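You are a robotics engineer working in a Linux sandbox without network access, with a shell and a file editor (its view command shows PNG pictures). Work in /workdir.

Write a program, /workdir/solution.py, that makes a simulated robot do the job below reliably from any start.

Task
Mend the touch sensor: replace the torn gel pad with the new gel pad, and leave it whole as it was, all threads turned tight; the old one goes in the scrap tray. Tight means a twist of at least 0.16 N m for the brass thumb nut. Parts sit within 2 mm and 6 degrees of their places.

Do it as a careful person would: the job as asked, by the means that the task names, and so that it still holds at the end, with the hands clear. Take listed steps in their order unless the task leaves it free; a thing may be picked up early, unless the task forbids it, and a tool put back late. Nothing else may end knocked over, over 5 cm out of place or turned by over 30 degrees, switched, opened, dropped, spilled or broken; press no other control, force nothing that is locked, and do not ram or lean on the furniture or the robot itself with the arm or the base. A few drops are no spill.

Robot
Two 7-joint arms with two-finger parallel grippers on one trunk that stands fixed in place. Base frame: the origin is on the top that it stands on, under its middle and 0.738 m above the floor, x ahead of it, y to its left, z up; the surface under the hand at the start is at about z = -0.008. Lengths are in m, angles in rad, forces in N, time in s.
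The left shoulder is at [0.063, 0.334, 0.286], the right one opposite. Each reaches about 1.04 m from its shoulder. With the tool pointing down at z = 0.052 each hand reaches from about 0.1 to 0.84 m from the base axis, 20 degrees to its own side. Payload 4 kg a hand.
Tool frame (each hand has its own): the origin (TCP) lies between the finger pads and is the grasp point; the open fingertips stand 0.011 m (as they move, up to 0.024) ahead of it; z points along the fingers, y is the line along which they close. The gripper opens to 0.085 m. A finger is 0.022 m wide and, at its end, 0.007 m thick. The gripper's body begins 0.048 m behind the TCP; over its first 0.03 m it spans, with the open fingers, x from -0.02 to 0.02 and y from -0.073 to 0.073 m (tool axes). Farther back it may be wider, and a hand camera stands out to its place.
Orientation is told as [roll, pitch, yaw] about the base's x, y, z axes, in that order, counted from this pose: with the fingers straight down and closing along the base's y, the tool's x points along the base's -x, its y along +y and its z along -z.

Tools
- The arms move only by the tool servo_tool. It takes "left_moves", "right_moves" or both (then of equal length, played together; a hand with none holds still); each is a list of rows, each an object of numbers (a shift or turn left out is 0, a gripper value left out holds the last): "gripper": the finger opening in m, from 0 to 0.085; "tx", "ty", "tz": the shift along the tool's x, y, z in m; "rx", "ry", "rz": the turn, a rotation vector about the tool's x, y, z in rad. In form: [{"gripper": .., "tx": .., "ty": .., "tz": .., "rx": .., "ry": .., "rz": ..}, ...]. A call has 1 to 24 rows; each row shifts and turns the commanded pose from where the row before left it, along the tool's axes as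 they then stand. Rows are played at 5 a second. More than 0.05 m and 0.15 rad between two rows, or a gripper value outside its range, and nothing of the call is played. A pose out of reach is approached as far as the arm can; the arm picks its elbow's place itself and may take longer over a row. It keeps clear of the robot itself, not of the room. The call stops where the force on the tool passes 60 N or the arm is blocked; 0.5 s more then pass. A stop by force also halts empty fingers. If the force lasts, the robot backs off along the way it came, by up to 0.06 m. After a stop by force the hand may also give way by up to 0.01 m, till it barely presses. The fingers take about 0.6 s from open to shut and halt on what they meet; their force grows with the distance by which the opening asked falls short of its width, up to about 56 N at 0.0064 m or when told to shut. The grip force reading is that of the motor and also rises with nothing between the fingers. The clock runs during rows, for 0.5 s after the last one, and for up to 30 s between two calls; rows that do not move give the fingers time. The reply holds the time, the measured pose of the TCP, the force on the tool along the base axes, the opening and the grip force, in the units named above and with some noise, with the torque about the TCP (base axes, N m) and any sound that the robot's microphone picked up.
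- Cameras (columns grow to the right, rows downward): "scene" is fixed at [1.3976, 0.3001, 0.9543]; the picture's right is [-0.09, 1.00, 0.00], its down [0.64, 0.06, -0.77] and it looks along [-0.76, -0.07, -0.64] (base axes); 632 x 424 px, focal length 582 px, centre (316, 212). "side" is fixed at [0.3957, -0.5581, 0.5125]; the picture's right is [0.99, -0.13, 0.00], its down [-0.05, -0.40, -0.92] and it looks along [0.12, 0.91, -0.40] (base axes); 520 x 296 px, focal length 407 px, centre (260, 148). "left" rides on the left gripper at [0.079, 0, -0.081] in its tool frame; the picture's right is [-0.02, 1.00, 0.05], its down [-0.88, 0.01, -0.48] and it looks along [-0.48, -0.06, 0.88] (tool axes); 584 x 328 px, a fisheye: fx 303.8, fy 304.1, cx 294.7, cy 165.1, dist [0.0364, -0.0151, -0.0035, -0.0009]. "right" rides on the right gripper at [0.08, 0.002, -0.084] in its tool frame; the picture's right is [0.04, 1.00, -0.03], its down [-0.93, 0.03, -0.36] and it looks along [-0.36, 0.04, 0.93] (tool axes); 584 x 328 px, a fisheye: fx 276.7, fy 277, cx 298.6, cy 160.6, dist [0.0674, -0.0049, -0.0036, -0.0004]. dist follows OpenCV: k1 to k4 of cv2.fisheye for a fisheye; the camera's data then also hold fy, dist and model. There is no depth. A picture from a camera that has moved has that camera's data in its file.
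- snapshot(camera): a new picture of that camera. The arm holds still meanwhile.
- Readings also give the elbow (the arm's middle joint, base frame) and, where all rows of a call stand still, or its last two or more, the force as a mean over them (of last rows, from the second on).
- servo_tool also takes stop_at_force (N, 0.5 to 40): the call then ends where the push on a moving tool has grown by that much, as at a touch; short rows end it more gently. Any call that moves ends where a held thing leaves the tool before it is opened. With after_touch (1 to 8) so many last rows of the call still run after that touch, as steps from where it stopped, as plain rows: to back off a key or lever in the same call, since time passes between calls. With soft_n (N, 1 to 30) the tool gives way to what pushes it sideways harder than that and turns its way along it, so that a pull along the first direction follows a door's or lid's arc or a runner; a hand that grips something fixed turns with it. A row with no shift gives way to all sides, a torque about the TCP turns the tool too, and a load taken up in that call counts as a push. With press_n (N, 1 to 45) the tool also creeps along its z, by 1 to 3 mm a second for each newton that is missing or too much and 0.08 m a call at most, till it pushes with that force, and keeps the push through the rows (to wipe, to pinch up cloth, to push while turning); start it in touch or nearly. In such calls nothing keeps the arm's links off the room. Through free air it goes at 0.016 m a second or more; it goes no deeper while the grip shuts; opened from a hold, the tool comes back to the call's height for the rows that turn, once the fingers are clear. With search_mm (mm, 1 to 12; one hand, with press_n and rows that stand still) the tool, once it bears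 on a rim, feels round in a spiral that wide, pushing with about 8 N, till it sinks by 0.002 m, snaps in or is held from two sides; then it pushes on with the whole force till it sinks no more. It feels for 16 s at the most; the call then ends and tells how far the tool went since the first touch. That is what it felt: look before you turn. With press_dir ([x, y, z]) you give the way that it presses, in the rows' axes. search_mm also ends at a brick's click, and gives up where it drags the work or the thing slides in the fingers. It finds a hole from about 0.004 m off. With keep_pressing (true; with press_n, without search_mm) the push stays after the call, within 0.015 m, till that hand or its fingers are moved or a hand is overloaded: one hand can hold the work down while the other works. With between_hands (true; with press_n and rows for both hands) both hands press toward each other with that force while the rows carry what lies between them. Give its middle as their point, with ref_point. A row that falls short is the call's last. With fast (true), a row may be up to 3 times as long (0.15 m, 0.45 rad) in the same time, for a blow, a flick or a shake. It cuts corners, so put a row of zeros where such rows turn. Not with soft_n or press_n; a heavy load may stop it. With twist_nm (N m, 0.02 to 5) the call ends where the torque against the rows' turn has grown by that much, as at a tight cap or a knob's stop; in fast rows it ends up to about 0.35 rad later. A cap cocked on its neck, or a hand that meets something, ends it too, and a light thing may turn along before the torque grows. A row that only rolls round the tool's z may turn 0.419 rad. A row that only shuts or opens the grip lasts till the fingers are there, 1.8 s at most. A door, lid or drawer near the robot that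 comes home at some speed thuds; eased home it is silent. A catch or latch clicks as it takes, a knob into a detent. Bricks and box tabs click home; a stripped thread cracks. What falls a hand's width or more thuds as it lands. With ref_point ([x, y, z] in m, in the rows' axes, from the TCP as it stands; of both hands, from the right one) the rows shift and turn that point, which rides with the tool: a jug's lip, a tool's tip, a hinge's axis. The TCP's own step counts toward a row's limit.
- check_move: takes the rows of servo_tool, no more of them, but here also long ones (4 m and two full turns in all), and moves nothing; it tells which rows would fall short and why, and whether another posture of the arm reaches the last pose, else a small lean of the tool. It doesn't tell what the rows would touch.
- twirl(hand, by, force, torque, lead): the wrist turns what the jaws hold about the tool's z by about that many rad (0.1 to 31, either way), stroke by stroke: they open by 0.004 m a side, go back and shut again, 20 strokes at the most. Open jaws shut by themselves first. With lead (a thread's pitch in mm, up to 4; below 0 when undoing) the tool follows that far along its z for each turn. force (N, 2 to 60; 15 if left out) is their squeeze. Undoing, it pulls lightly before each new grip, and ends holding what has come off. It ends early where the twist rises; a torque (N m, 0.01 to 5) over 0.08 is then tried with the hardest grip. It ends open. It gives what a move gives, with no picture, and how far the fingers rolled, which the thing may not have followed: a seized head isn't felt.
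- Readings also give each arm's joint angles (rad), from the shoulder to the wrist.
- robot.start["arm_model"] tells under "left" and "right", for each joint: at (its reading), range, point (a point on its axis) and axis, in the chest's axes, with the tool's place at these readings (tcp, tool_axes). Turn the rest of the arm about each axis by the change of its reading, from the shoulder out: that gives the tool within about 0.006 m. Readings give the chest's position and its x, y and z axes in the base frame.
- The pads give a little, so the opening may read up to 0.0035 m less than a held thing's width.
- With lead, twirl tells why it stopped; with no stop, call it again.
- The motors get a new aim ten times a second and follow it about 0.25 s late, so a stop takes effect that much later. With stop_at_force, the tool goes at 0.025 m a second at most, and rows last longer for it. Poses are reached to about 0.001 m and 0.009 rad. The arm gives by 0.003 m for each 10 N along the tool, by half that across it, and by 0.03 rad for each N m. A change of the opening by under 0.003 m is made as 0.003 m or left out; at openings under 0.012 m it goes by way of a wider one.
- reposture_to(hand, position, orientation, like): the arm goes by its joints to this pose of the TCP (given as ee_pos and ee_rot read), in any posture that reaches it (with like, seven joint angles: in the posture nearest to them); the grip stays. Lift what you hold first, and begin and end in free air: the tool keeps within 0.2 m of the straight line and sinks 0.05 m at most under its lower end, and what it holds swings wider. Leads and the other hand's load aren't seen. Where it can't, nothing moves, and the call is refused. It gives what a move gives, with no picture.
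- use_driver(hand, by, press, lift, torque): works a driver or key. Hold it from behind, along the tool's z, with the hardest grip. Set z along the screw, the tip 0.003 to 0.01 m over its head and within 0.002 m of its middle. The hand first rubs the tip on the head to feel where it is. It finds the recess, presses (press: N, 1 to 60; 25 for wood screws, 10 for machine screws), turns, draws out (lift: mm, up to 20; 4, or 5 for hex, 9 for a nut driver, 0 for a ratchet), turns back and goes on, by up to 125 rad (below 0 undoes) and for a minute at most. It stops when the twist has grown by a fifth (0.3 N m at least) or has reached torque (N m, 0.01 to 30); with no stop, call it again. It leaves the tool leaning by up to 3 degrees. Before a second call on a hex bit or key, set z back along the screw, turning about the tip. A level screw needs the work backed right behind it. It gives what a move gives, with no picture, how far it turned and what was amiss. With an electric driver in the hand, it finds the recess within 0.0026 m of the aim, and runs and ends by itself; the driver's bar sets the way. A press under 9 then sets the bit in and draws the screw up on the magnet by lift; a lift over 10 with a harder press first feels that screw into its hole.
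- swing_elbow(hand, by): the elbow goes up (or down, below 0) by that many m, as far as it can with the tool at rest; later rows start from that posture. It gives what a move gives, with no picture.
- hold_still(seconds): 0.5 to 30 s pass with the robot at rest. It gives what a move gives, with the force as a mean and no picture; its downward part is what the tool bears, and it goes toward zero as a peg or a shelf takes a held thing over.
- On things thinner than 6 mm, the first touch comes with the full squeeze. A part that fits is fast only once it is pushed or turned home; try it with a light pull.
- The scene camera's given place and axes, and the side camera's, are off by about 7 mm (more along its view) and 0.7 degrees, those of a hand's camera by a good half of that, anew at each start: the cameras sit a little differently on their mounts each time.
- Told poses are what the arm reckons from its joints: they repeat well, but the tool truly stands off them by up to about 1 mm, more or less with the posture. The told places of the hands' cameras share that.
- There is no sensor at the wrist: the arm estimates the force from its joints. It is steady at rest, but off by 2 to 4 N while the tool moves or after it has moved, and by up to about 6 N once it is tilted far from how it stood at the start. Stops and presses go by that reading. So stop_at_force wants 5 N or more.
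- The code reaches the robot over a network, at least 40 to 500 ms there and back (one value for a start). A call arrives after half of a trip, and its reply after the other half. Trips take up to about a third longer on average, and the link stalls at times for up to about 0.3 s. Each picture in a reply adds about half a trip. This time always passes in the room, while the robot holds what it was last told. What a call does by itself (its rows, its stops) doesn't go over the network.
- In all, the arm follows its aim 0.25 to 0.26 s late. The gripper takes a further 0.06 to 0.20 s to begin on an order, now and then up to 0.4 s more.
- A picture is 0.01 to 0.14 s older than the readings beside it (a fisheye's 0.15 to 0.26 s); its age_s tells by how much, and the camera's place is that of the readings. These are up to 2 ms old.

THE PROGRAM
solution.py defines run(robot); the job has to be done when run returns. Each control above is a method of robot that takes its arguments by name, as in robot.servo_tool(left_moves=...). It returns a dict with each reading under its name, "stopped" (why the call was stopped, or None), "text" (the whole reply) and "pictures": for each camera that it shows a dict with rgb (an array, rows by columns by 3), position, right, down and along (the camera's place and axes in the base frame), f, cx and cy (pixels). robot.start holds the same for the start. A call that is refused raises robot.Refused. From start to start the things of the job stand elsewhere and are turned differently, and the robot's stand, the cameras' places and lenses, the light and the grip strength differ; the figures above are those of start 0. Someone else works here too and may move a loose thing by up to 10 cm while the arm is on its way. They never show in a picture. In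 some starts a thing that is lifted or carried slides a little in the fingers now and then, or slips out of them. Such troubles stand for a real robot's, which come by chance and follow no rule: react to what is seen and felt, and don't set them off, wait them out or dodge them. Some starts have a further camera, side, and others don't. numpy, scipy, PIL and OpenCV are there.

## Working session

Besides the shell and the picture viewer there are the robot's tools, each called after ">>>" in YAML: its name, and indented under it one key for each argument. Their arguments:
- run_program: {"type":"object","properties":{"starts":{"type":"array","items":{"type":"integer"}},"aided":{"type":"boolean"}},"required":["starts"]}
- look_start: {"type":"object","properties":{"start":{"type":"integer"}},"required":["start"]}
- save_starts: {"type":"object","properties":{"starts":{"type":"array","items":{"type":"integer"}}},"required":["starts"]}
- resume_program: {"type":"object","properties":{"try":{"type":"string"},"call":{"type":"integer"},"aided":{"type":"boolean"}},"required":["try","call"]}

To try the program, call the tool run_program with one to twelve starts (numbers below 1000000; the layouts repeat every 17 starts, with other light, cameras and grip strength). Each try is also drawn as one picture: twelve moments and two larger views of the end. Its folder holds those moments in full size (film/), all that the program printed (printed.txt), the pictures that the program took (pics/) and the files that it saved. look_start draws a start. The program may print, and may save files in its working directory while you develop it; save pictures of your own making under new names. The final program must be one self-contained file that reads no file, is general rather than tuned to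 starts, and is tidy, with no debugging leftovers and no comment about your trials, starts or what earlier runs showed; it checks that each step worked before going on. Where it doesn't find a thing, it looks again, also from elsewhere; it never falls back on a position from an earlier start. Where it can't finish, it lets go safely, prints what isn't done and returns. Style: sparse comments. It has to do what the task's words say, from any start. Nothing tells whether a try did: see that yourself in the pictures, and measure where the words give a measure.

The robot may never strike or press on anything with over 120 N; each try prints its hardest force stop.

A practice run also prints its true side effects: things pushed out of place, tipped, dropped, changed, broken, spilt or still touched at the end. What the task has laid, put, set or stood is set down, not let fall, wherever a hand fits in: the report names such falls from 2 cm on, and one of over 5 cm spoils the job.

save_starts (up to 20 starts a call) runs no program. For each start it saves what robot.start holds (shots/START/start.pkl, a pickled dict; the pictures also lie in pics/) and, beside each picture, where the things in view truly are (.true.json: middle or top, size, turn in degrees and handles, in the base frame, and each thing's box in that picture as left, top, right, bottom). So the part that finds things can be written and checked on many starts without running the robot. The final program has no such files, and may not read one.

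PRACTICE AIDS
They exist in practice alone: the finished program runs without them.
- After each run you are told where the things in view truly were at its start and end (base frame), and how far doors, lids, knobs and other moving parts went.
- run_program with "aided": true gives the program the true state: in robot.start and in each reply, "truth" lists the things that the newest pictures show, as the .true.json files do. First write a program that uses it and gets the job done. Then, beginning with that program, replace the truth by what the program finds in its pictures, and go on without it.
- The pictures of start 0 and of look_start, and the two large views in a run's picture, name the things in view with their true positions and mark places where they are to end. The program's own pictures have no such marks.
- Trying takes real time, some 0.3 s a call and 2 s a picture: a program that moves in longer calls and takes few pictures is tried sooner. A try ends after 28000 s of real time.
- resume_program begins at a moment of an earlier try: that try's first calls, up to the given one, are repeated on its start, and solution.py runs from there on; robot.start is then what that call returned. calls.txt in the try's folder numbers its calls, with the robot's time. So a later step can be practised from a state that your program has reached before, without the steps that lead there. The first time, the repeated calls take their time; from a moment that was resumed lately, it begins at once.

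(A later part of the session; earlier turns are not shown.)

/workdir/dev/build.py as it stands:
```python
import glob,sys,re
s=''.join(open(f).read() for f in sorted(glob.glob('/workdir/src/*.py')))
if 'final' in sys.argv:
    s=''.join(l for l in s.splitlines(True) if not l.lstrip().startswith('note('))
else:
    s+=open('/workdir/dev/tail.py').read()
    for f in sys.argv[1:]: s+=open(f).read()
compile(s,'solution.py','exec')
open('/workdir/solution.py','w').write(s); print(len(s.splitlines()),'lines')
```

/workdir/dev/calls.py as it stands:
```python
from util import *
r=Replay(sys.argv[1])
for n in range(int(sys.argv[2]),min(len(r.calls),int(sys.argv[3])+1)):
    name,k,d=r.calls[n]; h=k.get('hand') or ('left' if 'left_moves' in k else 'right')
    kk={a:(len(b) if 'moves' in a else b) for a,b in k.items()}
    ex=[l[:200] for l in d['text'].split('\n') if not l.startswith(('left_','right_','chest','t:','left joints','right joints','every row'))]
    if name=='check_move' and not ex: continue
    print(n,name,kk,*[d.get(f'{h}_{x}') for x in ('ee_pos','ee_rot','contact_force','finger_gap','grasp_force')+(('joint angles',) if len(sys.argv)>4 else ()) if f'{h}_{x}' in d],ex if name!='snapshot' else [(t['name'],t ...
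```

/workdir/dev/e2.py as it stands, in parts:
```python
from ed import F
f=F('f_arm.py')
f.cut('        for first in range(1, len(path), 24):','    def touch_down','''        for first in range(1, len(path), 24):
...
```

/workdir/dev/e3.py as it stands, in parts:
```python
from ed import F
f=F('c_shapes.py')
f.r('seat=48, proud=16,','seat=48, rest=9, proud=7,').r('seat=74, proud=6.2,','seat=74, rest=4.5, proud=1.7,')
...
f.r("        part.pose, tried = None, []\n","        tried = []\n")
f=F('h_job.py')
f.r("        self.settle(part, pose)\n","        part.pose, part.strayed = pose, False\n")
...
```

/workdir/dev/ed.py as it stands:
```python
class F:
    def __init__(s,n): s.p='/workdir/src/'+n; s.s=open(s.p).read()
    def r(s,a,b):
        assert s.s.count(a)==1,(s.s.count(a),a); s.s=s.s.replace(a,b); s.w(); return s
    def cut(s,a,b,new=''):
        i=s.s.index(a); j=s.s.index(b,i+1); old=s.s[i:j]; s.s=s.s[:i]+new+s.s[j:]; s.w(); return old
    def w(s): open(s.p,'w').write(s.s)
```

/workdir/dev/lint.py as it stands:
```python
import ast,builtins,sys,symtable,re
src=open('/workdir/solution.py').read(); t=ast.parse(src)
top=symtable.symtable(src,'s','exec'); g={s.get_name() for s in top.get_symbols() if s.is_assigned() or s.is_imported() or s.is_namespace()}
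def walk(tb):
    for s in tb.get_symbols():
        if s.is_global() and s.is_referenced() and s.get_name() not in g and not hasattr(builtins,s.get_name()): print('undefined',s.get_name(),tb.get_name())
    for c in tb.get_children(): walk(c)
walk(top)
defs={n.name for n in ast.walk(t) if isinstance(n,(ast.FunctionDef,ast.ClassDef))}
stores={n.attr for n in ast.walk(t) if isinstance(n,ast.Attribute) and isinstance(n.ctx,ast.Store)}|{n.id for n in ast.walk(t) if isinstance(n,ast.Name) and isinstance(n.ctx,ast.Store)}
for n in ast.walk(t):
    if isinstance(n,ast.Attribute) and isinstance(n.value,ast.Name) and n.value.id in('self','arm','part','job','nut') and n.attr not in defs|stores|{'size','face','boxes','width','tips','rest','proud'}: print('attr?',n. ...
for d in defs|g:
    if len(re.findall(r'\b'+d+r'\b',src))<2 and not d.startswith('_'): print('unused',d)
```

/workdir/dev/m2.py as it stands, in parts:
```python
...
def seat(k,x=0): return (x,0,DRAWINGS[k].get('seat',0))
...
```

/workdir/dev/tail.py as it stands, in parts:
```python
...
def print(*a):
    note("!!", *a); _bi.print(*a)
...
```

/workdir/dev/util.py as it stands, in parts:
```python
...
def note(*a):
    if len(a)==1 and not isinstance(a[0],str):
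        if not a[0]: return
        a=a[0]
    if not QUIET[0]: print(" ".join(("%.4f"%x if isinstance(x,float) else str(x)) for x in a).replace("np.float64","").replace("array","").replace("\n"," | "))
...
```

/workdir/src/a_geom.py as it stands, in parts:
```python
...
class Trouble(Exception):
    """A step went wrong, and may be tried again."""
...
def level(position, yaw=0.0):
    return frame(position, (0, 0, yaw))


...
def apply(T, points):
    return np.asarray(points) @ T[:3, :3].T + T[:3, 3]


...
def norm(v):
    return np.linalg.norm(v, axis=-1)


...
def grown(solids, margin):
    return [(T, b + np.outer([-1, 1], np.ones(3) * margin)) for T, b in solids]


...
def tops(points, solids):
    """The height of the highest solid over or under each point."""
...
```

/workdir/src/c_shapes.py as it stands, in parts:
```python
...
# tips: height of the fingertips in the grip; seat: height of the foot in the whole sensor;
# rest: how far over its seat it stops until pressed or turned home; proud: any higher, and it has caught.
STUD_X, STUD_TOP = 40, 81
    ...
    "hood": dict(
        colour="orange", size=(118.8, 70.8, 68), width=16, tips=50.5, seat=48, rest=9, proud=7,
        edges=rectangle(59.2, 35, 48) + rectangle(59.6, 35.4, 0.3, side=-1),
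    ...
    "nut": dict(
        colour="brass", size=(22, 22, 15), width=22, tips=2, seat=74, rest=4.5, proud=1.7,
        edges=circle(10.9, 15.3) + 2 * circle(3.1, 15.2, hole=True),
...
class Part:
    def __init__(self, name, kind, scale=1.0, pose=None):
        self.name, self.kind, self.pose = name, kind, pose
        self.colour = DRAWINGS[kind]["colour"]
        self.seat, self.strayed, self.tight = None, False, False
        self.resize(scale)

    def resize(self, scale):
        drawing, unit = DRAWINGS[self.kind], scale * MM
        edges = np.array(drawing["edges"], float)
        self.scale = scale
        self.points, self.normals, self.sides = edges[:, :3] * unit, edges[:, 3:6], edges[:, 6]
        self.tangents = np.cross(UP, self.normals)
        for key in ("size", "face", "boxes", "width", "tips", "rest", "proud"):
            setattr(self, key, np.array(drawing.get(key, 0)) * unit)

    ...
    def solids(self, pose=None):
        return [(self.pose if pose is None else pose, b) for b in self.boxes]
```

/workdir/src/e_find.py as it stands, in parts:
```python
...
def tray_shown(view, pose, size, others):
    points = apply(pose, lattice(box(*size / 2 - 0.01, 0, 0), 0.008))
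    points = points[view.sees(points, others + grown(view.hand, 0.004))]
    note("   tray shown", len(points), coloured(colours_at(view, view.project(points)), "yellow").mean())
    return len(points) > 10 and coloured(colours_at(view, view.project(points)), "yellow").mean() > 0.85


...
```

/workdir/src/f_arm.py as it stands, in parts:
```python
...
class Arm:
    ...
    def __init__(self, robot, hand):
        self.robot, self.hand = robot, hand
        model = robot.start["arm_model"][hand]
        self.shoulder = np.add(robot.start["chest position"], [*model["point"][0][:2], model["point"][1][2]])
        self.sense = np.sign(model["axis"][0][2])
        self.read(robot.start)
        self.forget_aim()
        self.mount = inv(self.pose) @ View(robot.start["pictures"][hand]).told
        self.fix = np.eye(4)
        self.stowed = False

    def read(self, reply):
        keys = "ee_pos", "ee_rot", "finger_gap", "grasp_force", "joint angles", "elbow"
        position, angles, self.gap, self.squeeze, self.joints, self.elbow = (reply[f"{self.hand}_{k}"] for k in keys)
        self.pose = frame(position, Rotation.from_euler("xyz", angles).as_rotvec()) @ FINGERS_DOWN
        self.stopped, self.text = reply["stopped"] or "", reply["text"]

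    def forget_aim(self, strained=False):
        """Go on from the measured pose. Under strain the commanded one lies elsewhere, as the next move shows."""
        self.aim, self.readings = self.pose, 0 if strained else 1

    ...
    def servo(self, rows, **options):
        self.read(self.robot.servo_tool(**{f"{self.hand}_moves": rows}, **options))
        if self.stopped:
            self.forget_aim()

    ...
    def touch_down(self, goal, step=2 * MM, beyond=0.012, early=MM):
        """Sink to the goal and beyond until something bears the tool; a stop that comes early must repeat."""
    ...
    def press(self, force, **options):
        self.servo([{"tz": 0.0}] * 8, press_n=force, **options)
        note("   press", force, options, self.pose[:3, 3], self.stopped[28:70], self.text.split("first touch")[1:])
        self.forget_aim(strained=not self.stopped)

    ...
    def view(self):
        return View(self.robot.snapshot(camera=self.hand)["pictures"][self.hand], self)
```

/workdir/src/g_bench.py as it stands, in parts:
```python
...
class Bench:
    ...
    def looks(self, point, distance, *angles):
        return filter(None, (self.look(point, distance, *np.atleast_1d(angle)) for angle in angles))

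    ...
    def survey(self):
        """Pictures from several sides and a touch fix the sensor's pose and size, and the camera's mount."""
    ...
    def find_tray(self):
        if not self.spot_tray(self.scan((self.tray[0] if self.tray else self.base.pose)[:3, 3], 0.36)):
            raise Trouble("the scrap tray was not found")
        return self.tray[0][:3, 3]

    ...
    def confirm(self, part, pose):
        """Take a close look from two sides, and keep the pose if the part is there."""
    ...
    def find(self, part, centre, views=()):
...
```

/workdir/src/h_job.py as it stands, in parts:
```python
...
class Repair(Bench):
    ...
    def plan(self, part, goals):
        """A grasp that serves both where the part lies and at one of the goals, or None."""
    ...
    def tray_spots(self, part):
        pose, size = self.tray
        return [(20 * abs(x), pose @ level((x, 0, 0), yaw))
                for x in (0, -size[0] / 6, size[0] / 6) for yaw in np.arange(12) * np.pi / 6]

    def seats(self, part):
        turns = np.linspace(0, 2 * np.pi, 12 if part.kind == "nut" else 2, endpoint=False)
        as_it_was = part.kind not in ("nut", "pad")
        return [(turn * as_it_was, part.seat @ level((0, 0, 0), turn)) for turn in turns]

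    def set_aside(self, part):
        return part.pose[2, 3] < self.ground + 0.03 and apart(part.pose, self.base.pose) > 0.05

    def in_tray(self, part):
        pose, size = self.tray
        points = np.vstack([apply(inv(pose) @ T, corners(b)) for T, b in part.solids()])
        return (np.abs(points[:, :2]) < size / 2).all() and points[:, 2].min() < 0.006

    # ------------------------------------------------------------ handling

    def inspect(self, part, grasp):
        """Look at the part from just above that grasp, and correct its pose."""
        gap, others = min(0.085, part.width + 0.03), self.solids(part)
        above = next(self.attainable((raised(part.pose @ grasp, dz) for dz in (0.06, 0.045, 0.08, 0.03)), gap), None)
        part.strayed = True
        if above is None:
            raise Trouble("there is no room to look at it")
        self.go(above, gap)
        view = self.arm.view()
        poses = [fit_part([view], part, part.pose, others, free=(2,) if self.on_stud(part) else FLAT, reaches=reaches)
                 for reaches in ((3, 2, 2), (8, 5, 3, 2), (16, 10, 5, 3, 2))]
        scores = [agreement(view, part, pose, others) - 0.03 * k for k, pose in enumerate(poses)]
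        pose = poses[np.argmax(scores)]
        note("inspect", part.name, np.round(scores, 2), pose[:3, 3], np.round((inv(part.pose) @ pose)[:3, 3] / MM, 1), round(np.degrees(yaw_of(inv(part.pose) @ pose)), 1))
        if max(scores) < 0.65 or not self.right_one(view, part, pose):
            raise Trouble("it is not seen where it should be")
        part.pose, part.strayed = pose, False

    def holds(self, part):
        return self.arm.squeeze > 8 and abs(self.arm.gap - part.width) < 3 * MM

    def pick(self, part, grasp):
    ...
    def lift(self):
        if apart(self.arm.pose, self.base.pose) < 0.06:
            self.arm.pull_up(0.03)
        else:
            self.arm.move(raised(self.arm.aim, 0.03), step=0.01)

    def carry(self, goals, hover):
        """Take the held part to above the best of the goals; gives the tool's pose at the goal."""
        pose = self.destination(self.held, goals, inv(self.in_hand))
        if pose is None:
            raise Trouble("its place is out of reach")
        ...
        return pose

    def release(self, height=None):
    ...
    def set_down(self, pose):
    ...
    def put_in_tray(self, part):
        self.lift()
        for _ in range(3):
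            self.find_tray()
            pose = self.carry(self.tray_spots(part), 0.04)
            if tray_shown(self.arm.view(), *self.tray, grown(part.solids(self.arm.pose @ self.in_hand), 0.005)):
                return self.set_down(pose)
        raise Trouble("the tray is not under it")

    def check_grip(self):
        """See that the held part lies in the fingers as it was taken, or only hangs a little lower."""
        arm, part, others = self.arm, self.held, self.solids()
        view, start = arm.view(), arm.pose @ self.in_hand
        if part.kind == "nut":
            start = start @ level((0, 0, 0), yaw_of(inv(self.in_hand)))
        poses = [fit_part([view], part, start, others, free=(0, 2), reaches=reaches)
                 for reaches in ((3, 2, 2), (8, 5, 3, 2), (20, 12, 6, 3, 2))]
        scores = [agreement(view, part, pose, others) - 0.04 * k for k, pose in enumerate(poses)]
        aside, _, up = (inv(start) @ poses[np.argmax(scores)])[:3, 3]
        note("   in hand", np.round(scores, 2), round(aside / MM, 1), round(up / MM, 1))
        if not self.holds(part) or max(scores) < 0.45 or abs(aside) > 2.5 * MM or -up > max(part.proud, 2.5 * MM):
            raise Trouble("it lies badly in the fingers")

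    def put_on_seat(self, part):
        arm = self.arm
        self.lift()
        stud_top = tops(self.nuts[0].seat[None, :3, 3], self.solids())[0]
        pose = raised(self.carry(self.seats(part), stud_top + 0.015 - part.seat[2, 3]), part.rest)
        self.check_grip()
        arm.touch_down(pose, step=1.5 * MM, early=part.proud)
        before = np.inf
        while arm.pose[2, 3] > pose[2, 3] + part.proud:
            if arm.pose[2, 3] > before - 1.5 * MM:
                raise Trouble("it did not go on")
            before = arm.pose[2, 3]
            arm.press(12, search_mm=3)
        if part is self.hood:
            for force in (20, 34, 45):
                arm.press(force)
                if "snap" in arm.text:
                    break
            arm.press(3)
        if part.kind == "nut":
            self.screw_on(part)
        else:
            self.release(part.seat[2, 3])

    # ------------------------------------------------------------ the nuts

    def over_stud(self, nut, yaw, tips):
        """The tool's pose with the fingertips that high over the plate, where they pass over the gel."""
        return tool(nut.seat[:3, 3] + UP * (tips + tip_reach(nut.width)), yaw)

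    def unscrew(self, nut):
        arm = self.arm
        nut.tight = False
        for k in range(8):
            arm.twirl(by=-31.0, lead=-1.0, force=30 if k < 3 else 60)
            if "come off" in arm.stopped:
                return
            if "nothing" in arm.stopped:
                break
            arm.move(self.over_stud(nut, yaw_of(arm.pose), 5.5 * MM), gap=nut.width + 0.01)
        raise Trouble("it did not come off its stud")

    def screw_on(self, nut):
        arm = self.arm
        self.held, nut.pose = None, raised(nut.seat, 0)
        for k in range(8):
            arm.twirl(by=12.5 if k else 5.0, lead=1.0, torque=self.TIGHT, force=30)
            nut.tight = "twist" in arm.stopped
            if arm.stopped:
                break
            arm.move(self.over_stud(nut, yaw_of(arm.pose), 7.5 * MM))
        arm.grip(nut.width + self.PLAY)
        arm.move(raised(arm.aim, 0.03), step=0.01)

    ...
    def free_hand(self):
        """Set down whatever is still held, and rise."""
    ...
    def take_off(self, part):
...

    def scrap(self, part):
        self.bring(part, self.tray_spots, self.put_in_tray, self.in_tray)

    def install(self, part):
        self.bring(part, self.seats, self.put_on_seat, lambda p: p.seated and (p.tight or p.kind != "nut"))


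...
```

```bash
cd /workdir/dev && python3 calls.py 012_start10 117 138 j | cut -c1-430; python3 calls.py 012_start9 103 114 | cut -c1-400
```

```text
117 servo_tool {'left_moves': 11} [0.6019, 0.4491, 0.1614] [0.003, 0.0, 3.0] [0.4, 0.7, -0.7] 0.054 0.0 [-0.339, 0.717, -0.22, 1.311, 0.155, 1.131, 0.248] []
118 snapshot {'camera': 'left'} [('new gel pad', [0.527, 0.596, 0.008], 78.0, 0), ('light ring', [0.575, 0.415, 0.061], 52.0, 0), ('clamp plate', [0.575, 0.415, 0.07], 52.0, 0), ('brass thumb nut', [0.604, 0.565, 0.004], -126.0, 0), ('brass thumb nut', [0.602, 0.449, 0.084], 0.0, 0), ('dust hood', [0.456, 0.46, 0.032], 52.0, 0), ('torn gel pad', [0.575, 0.415, 0.065], 52.0, 0)]
119 servo_tool {'left_moves': 4} [0.6019, 0.4488, 0.1449] [0.003, 0.0, 3.0] [-0.8, 1.4, -0.9] 0.0376 0.1 [-0.337, 0.735, -0.216, 1.333, 0.159, 1.091, 0.244] []
120 servo_tool {'left_moves': 9, 'stop_at_force': 7} [0.6016, 0.4491, 0.104] [0.003, 0.0, 2.999] [-0.1, 2.2, 0.2] 0.038 0.0 [-0.333, 0.785, -0.204, 1.381, 0.169, 0.995, 0.236] []
121 twirl {'hand': 'left', 'by': -31.0, 'lead': -1.0, 'force': 30} [0.6026, 0.4493, 0.1079] [0.011, -0.005, 0.373] [-1.3, 0.4, -2.0] 0.035 0.1 [0.22, 0.88, 0.826, 1.407, -0.661, 1.138, -2.817] ['fingers rolled: -16.232', 'strokes: 6']
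122 servo_tool {'left_moves': 1} [0.6019, 0.4497, 0.1044] [0.003, -0.005, 0.374] [-0.5, 0.2, -1.1] 0.035 0.1 [0.213, 0.881, 0.819, 1.414, -0.67, 1.131, -2.808] []
123 twirl {'hand': 'left', 'by': -31.0, 'lead': -1.0, 'force': 30} [0.6015, 0.4488, 0.1073] [0.01, -0.005, 0.368] [0.2, 0.7, 1.5] 0.035 0.0 [0.229, 0.885, 0.845, 1.412, -0.679, 1.143, -2.801] ['fingers rolled: -12.566', 'strokes: 5']
124 servo_tool {'left_moves': 1} [0.6019, 0.4489, 0.1038] [0.002, -0.003, 0.368] [-0.1, 1.3, 1.5] 0.035 0.1 [0.22, 0.888, 0.838, 1.414, -0.686, 1.14, -2.793] []
125 twirl {'hand': 'left', 'by': -31.0, 'lead': -1.0, 'force': 30} [0.602, 0.4492, 0.1048] [0.002, -0.01, 0.388] [-0.4, -0.3, 1.0] 0.0346 0.1 [0.227, 0.887, 0.846, 1.421, -0.693, 1.134, -2.806] ['fingers rolled: -9.442', 'strokes: 5']
126 servo_tool {'left_moves': 1} [0.6019, 0.4493, 0.1048] [0.004, 0.0, 0.387] [-0.7, -0.2, 0.9] 0.0346 0.1 [0.223, 0.892, 0.845, 1.408, -0.689, 1.148, -2.81] []
127 twirl {'hand': 'left', 'by': -31.0, 'lead': -1.0, 'force': 60} [0.6029, 0.4495, 0.1051] [0.0, -0.007, 0.363] [1.6, 0.1, 0.5] 0.0346 0.2 [0.22, 0.888, 0.84, 1.412, -0.689, 1.14, -2.786] ['fingers rolled: -9.442', 'strokes: 5']
128 servo_tool {'left_moves': 1} [0.602, 0.4493, 0.104] [0.002, 0.002, 0.363] [1.2, 1.6, 0.9] 0.0346 0.1 [0.218, 0.892, 0.84, 1.407, -0.686, 1.15, -2.789] []
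129 twirl {'hand': 'left', 'by': -31.0, 'lead': -1.0, 'force': 60} [0.601, 0.4489, 0.1051] [0.0, -0.007, 0.377] [-0.5, -0.4, 0.5] 0.0346 0.0 [0.225, 0.887, 0.845, 1.421, -0.693, 1.138, -2.796] ['fingers rolled: -9.442', 'strokes: 5']
130 servo_tool {'left_moves': 1} [0.6019, 0.4493, 0.1036] [0.002, 0.002, 0.379] [-0.4, -0.6, 1.7] 0.0346 0.2 [0.22, 0.895, 0.845, 1.407, -0.689, 1.152, -2.801] []
131 twirl {'hand': 'left', 'by': -31.0, 'lead': -1.0, 'force': 60} [0.6022, 0.4495, 0.1047] [0.0, 0.002, 0.358] [0.8, -0.7, 0.4] 0.0346 0.1 [0.218, 0.892, 0.841, 1.405, -0.688, 1.15, -2.782] ['fingers rolled: -9.442', 'strokes: 5']
132 servo_tool {'left_moves': 1} [0.6022, 0.4495, 0.1047] [0.0, 0.002, 0.358] [0.8, -0.7, 0.4] 0.0346 0.0 [0.218, 0.892, 0.841, 1.405, -0.688, 1.15, -2.782] []
133 twirl {'hand': 'left', 'by': -31.0, 'lead': -1.0, 'force': 60} [0.6022, 0.4495, 0.105] [0.002, -0.007, 0.355] [0.1, -0.1, -0.5] 0.0346 0.0 [0.222, 0.888, 0.841, 1.414, -0.688, 1.14, -2.777] ['fingers rolled: -9.442', 'strokes: 5']
134 servo_tool {'left_moves': 1} [0.6024, 0.4494, 0.1044] [0.002, 0.002, 0.354] [0.0, 0.2, 0.2] 0.0346 0.0 [0.218, 0.894, 0.841, 1.403, -0.686, 1.152, -2.782] []
135 twirl {'hand': 'left', 'by': -31.0, 'lead': -1.0, 'force': 60} [0.6031, 0.4491, 0.1105] [0.004, -0.004, 0.475] [-1.6, 0.5, -1.2] 0.0236 77.6 [0.234, 0.892, 0.869, 1.401, -0.7, 1.168, -2.892] ['fingers rolled: -9.617', 'strokes: 5', 'stopped: it has come off its thread and is still held']
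136 servo_tool {'left_moves': 3} [0.6031, 0.4492, 0.1103] [0.004, -0.004, 0.475] [-1.6, 0.5, -1.2] 0.0236 77.8 [0.234, 0.894, 0.869, 1.401, -0.7, 1.168, -2.892] []
137 servo_tool {'left_moves': 16} [0.603, 0.4494, 0.1403] [0.004, -0.002, 0.475] [-1.5, -0.4, -1.3] 0.0236 77.4 [0.239, 0.855, 0.89, 1.367, -0.668, 1.229, -2.916] []
103 servo_tool {'left_moves': 3} [0.6221, 0.3194, 0.0961] [-0.009, -0.002, 0.189] [-1.3, 1.0, 0.0] 0.0208 59.9 []
104 servo_tool {'left_moves': 16} [0.6221, 0.3199, 0.1266] [-0.009, -0.002, 0.189] [-1.1, 1.9, 0.4] 0.0208 59.6 []
106 servo_tool {'left_moves': 15} [0.6209, 0.2694, 0.1212] [0.005, 0.002, -1.639] [-1.4, 1.5, -0.3] 0.0208 59.8 []
107 servo_tool {'left_moves': 16} [0.6209, 0.209, 0.1141] [0.002, -0.004, 2.54] [-1.6, 1.4, 0.9] 0.0208 59.8 []
108 servo_tool {'left_moves': 5} [0.621, 0.2097, 0.0425] [0.002, -0.004, 2.543] [-1.2, 1.3, 0.9] 0.0208 59.5 []
109 servo_tool {'left_moves': 19, 'stop_at_force': 7} [0.6213, 0.2096, 0.0169] [0.002, -0.004, 2.543] [-1.1, 0.7, 2.6] 0.0208 59.6 ["stopped in row 16 (left hand): the force on the tool changed by as much as was asked; the commanded pose now lies on the row's line, as far along as the tool got"]
110 servo_tool {'left_moves': 3} [0.6213, 0.2096, 0.0168] [0.002, -0.004, 2.543] [-1.1, 0.7, 1.9] 0.0352 0.0 []
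111 servo_tool {'left_moves': 4} [0.6215, 0.2093, 0.0469] [0.002, -0.004, 2.543] [-0.3, 1.3, 0.7] 0.0352 0.0 []
113 servo_tool {'left_moves': 4} [0.6211, 0.2099, 0.0775] [-0.001, 0.002, 2.541] [-0.8, 0.7, 0.9] 0.0512 0.0 []
114 snapshot {'camera': 'left'} [('new gel pad', [0.776, 0.507, 0.002], -173.0, 0), ('light ring', [0.651, 0.345, 0.048], 41.0, 0), ('clamp plate', [0.651, 0.345, 0.056], 41.0, 0), ('brass thumb nut', [0.616, 0.204, -0.002], -121.0, 0), ('brass thumb nut', [0.679, 0.369, 0.067], 41.0, 0), ('dust hood', [0.472, 0.285, 0.023], -4.0, 0), ('torn gel pad', [0.651, 0.345, 0.052], 41.0, 0)]
```

```bash
cd /workdir/dev && python3 calls.py 012_start6 318 327 | cut -c1-400; python3 calls.py 012_start8 325 333 | cut -c1-300
```

```text
318 servo_tool {'left_moves': 24, 'stop_at_force': 7} [0.5409, 0.2371, 0.1273] [0.003, 0.002, -2.423] [-1.4, -0.1, -2.0] 0.015 57.0 []
319 servo_tool {'left_moves': 14, 'stop_at_force': 7} [0.5408, 0.2371, 0.1111] [0.001, 0.0, -2.423] [-1.1, 1.6, -0.7] 0.015 56.9 ["stopped in row 14 (left hand): the force on the tool changed by as much as was asked; the commanded pose now lies on the row's line, as far along as the tool got"]
320 servo_tool {'left_moves': 8, 'press_n': 20} [0.5412, 0.237, 0.1109] [0.0, -0.002, -2.421] [-7.4, 2.4, 18.1] 0.015 56.8 []
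321 servo_tool {'left_moves': 8, 'press_n': 34} [0.5412, 0.2369, 0.1108] [0.0, -0.002, -2.421] [-10.4, 3.3, 32.4] 0.015 56.8 []
322 servo_tool {'left_moves': 8, 'press_n': 45} [0.5406, 0.2371, 0.1101] [0.002, -0.002, -2.421] [-16.4, 3.6, 42.7] 0.015 57.2 ['heard: snap']
323 servo_tool {'left_moves': 8, 'press_n': 3} [0.5405, 0.2371, 0.1101] [0.002, -0.002, -2.421] [-3.2, 1.1, 2.4] 0.015 56.7 []
324 servo_tool {'left_moves': 3} [0.5405, 0.2371, 0.11] [0.002, -0.002, -2.421] [-2.1, 1.1, -1.7] 0.0289 0.0 []
325 servo_tool {'left_moves': 3} [0.5412, 0.2371, 0.1383] [0.002, 0.0, -2.421] [-0.8, 0.5, -1.5] 0.0289 0.1 []
327 servo_tool {'left_moves': 4} [0.5398, 0.2367, 0.1711] [-0.004, 0.0, -2.42] [-1.5, -0.4, -1.8] 0.0449 0.0 []
325 servo_tool {'left_moves': 24, 'stop_at_force': 7} [0.5471, 0.4238, 0.1341] [0.004, -0.001, -2.252] [-0.4, 0.6, 0.1] 0.0152 84.8 []
326 servo_tool {'left_moves': 15, 'stop_at_force': 7} [0.5465, 0.4227, 0.1201] [0.0, 0.003, -2.251] [-1.5, 0.7, 1.3] 0.0152 84.3 ['heard: snap', "stopped in row 12 (left hand): the force on the tool changed by as much as was asked; the commanded pose now lies on the row's line, as far along as the t
327 servo_tool {'left_moves': 8, 'press_n': 20} [0.5466, 0.4227, 0.1201] [0.0, 0.002, -2.251] [-9.1, -1.2, 20.2] 0.0152 85.3 []
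328 servo_tool {'left_moves': 8, 'press_n': 34} [0.5466, 0.4227, 0.1201] [0.0, 0.002, -2.251] [-13.7, -2.0, 34.3] 0.0152 84.8 []
329 servo_tool {'left_moves': 8, 'press_n': 45} [0.5466, 0.4227, 0.1201] [0.002, 0.002, -2.251] [-19.7, -5.1, 45.0] 0.0152 84.6 []
330 servo_tool {'left_moves': 8, 'press_n': 3} [0.5466, 0.4227, 0.1201] [0.002, 0.002, -2.251] [-4.3, -1.0, 3.5] 0.0152 84.6 []
331 servo_tool {'left_moves': 3} [0.5465, 0.4227, 0.12] [0.002, 0.002, -2.251] [-1.3, 0.5, 0.9] 0.0293 0.1 []
332 servo_tool {'left_moves': 4} [0.5472, 0.4237, 0.1498] [0.002, 0.003, -2.251] [-0.4, 0.8, -0.5] 0.0293 0.0 []
```

```bash
cd /workdir/dev && python3 - <<'E'
from ed import F
c=F('c_shapes.py')
c.r('seat=48, rest=9, proud=7,','seat=48, proud=7,')
c.r('seat=74, rest=4.5, proud=1.7,','seat=74, proud=8.2,')
c.r('''# rest: how far over its seat it stops until pressed or turned home; proud: any higher, and it has caught.''',
'''# proud: if it comes to rest higher than this over its seat, it has caught on something.''')
c.r('"tips", "rest", "proud"','"tips", "proud"')
c.r('''self.seat, self.strayed, self.tight = None, False, False''','''self.seat, self.strayed, self.fastened = None, False, False''')
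f=F('f_arm.py')
f.r('''        self.read(robot.start)
        self.forget_aim()
''','''        self.snapped = False
        self.read(robot.start)
        self.forget_aim()
''')
f.r('''reply["stopped"] or "", reply["text"]
''','''reply["stopped"] or "", reply["text"]
        self.snapped |= "snap" in self.text
''')
h=F('h_job.py')
h.r('''        return [(turn * as_it_was, part.seat''','''        return [(2.5 * turn * as_it_was, part.seat''')
h.r('''            self.find_tray()
            pose = self.carry(self.tray_spots(part), 0.04)
            if tray_shown(self.arm.view(), *self.tray, grown(part.solids(self.arm.pose @ self.in_hand), 0.005)):
                return self.set_down(pose)
''','''            pose = self.carry(self.tray_spots(part), 0.04)
            if tray_shown(self.arm.view(), *self.tray, grown(part.solids(self.arm.pose @ self.in_hand), 0.005)):
                return self.set_down(pose)
            self.find_tray()
''')
h.r('''    def scrap(self, part):
''','''    def scrap(self, part):
        self.find_tray()
''')
h.r('''or abs(aside) > 2.5 * MM or -up > max(part.proud, 2.5 * MM):''','''or abs(aside) > 3 * MM or -up > sag:''')
h.r('''        if not self.holds(part) or max(scores) < 0.45''','''        sag = 3 * MM if part.kind in ("nut", "pad") else part.proud
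        if not self.holds(part) or max(scores) < 0.45''')
h.cut('    def put_on_seat','    # ------------------------------------------------------------ the nuts','''    def put_on_seat(self, part):
        arm = self.arm
        self.lift()
        stud_top = tops(self.nuts[0].seat[None, :3, 3], self.solids())[0]
        pose = self.carry(self.seats(part), stud_top + 0.015 - part.seat[2, 3])
        self.check_grip()
        arm.snapped = False
        doubtful = part.proud - 2.2 * MM * (part.kind == "nut")
        arm.touch_down(pose, step=1.5 * MM, early=doubtful)
        before = np.inf
        while pose[2, 3] + doubtful < arm.pose[2, 3] < before - 1.5 * MM:
            before = arm.pose[2, 3]
            arm.press(12, search_mm=3)
        if arm.pose[2, 3] > pose[2, 3] + part.proud:
            raise Trouble("it did not go on")
        if part.kind == "nut":
            return self.screw_on(part)
        if part is self.hood:
            self.snap_on(part)
        self.release(part.seat[2, 3])

    def snap_on(self, hood):
        arm = self.arm
        for force in (20, 34, 45):
            arm.press(force)
            if arm.snapped:
                break
        else:
            arm.servo([{"tz": 0.5 * MM}] * 5 + [{"tz": 0.0}] * 3)
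        arm.press(3)
        hood.fastened = arm.snapped

''')
h.r('''        nut.tight = False
        for k in range(8):''','''        for k in range(14):''')
h.r('nut.tight = "twist"','nut.fastened = "twist"')
h.r('''        part.strayed = True
        if arm.touch_down(pose, step=5''','''        part.strayed, part.fastened = True, False
        if arm.touch_down(pose, step=5''')
h.r('''lambda p: p.seated and (p.tight or p.kind != "nut"))''','''self.installed)''')
h.r('''    # ------------------------------------------------------------ handling''','''    def installed(self, part):
        return part.seated and (part.fastened or part.kind not in ("nut", "hood"))

    # ------------------------------------------------------------ handling''')
E
cat > drop1.py <<'E'


# ---- dev only: drop each part once on its way, and take pictures of where it lands
class _Drop:
    def __init__(s, r):
        s.r, s.start, s.Refused, s.armed = r, r.start, r.Refused, False
        s.rng = np.random.default_rng(int(np.asarray(r.start["pictures"]["scene"]["rgb"]).sum()))
    def __getattr__(s, name):
        return getattr(s.r, name)
    def servo_tool(s, **k):
        key = next(a for a in k if "moves" in a); rows = k[key]
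        side = np.cumsum([np.hypot(r.get("tx", 0), r.get("ty", 0)) for r in rows])
        if not s.armed or side[-1] < 0.03 or s.job.held is None:
            return s.r.servo_tool(**k)
        if s.at > side[-1]:
            s.at -= side[-1]
            if len(rows) > 14: return s.r.servo_tool(**k)
            s.at = side[-1] * s.rng.uniform(0.3, 1)
        i = int(np.searchsorted(side, s.at)); w = float(s.job.held.width)
        rows = [dict(r) for r in rows[:i + 3]]; rows[i]["gripper"] = w + 0.008
        s.armed = False; note("DROP at row", i, round(float(side[i]), 3))
        s.r.servo_tool(**{key: rows})
        d = dict(s.r.servo_tool(**{key: [{"gripper": w - 0.011}]})); d["stopped"] = "the held thing left the tool (test)"
        return d
    def arm(s):
        s.armed, s.at = True, s.rng.uniform(0.0, 0.15)
E
cat > drop2.py <<'E'
def _run(robot):
    d = _Drop(robot); job = d.job = Repair(d)
    job.survey(); job.take_off(job.hood)
    known = []
    for part in [*job.nuts, job.plate, job.ring, job.torn, job.new, job.hood]:
        note("=== drop", part.name)
        goals, put = (job.seats, job.put_on_seat) if part in (job.new, job.hood) else (job.free_spots, job.put_aside)
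        try:
            if part in (job.new, job.hood) and not job.confirm(part, part.pose): job.find(part, part.pose[:3, 3])
            grasp = job.plan(part, goals(part)); job.inspect(part, grasp); job.pick(part, grasp); d.arm(); put(part); continue
        except (Trouble, Lost, TypeError, ValueError) as e:
            print(e); job.free_hand()
        name = "brass thumb nut" if part.kind == "nut" else part.name
        def seen():
            return [t for t in robot.calls[-1][2].get("truth") or [] if t["name"] == name and "centre" in t
                    and not any(norm(np.subtract(t["centre"], k)) < 0.004 for k in known)
                    and not (part is job.nuts[0] and norm(np.subtract(t["centre"][:2], job.nuts[1].seat[:2, 3])) < 0.003)]
        found = None
        for v in itertools.chain(job.looks(part.pose[:3, 3], 0.3, 0, 1.2), job.looks(part.pose[:3, 3], 0.45, -1.2)):
            found = (seen() or [found])[0]
        if not found:
            robot.snapshot(camera="scene"); found = (seen() or [None])[0]
        print("LANDED", part.name, part.pose[:3, 3], found and (found["centre"], found["yaw"], found["tilt"], round(found["centre"][2] - job.ground, 3), apply(inv(job.base.pose), found["centre"])[:2]))
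        if found:
            c = np.array(found["centre"]); known.append(c)
            part.pose = level(c - part.size * UP / 2, np.radians(found["yaw"]))
            list(job.looks(c, 0.2, (-0.7, 0.05), (0.7, 0.05), (1.9, 0.05)))
E
python3 build.py && python3 lint.py; python3 build.py /workdir/dev/drop1.py /workdir/dev/drop2.py; python3 - <<'E'
import pickle
c=pickle.load(open('/workdir/runs/012_start9/rec.pkl','rb'))
print(c[204][2]['truth'])
E
```

```text
1422 lines
1475 lines
[{'name': 'new gel pad', 'centre': [0.776, 0.507, 0.002], 'size': [0.042, 0.032, 0.023], 'yaw': -173.0, 'tilt': 0, 'foot_top_z': [-0.009, 0.013]}, {'name': 'light ring', 'centre': [0.651, 0.345, 0.048], 'size': [0.094, 0.049, 0.008], 'yaw': 41.0, 'tilt': 0, 'foot_top_z': [0.044, 0.052]}, {'name': 'clamp plate', 'centre': [0.522, 0.205, 0.021], 'size': [0.094, 0.049, 0.008], 'yaw': 29.0, 'tilt': 180, 'foot_top_z': [0.017, 0.024]}, {'name': 'brass thumb nut', 'centre': [0.616, 0.204, -0.002], 'size': [0.021, 0.021, 0.014], 'yaw': -121.0, 'tilt': 0, 'foot_top_z': [-0.009, 0.005]}, {'name': 'brass thumb nut', 'centre': [0.667, 0.224, -0.002], 'size': [0.021, 0.021, 0.014], 'yaw': -139.0, 'tilt': 0, 'foot_top_z': [-0.009, 0.005]}, {'name': 'dust hood', 'centre': [0.468, 0.336, 0.023], 'size': [0.112, 0.067, 0.064], 'yaw': 10.0, 'tilt': 0, 'foot_top_z': [-0.009, 0.055]}, {'name': 'torn gel pad', 'centre': [0.651, 0.345, 0.052], 'size': [0.042, 0.032, 0.023], 'yaw': 41.0, 'tilt': 0, 'foot_top_z': [0.041, 0.063]}, {'name': 'scrap tray', 'top': [0.501, 0.148, -0.006], 'size': [0.132, 0.087], 'yaw': 18.0}, {'name': 'scrap tray', 'centre': [0.501, 0.148, 0.004], 'size': [0.147, 0.102, 0.026], 'yaw': 18.0, 'tilt': 0, 'foot_top_z': [-0.009, 0.017]}, {'name': 'leaflet', 'centre': [0.432, 0.485, 0.126], 'size':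 [0.427, 0.196, 0.27], 'yaw': 30.0, 'tilt': 0, 'foot_top_z': [-0.009, 0.26]}]
```

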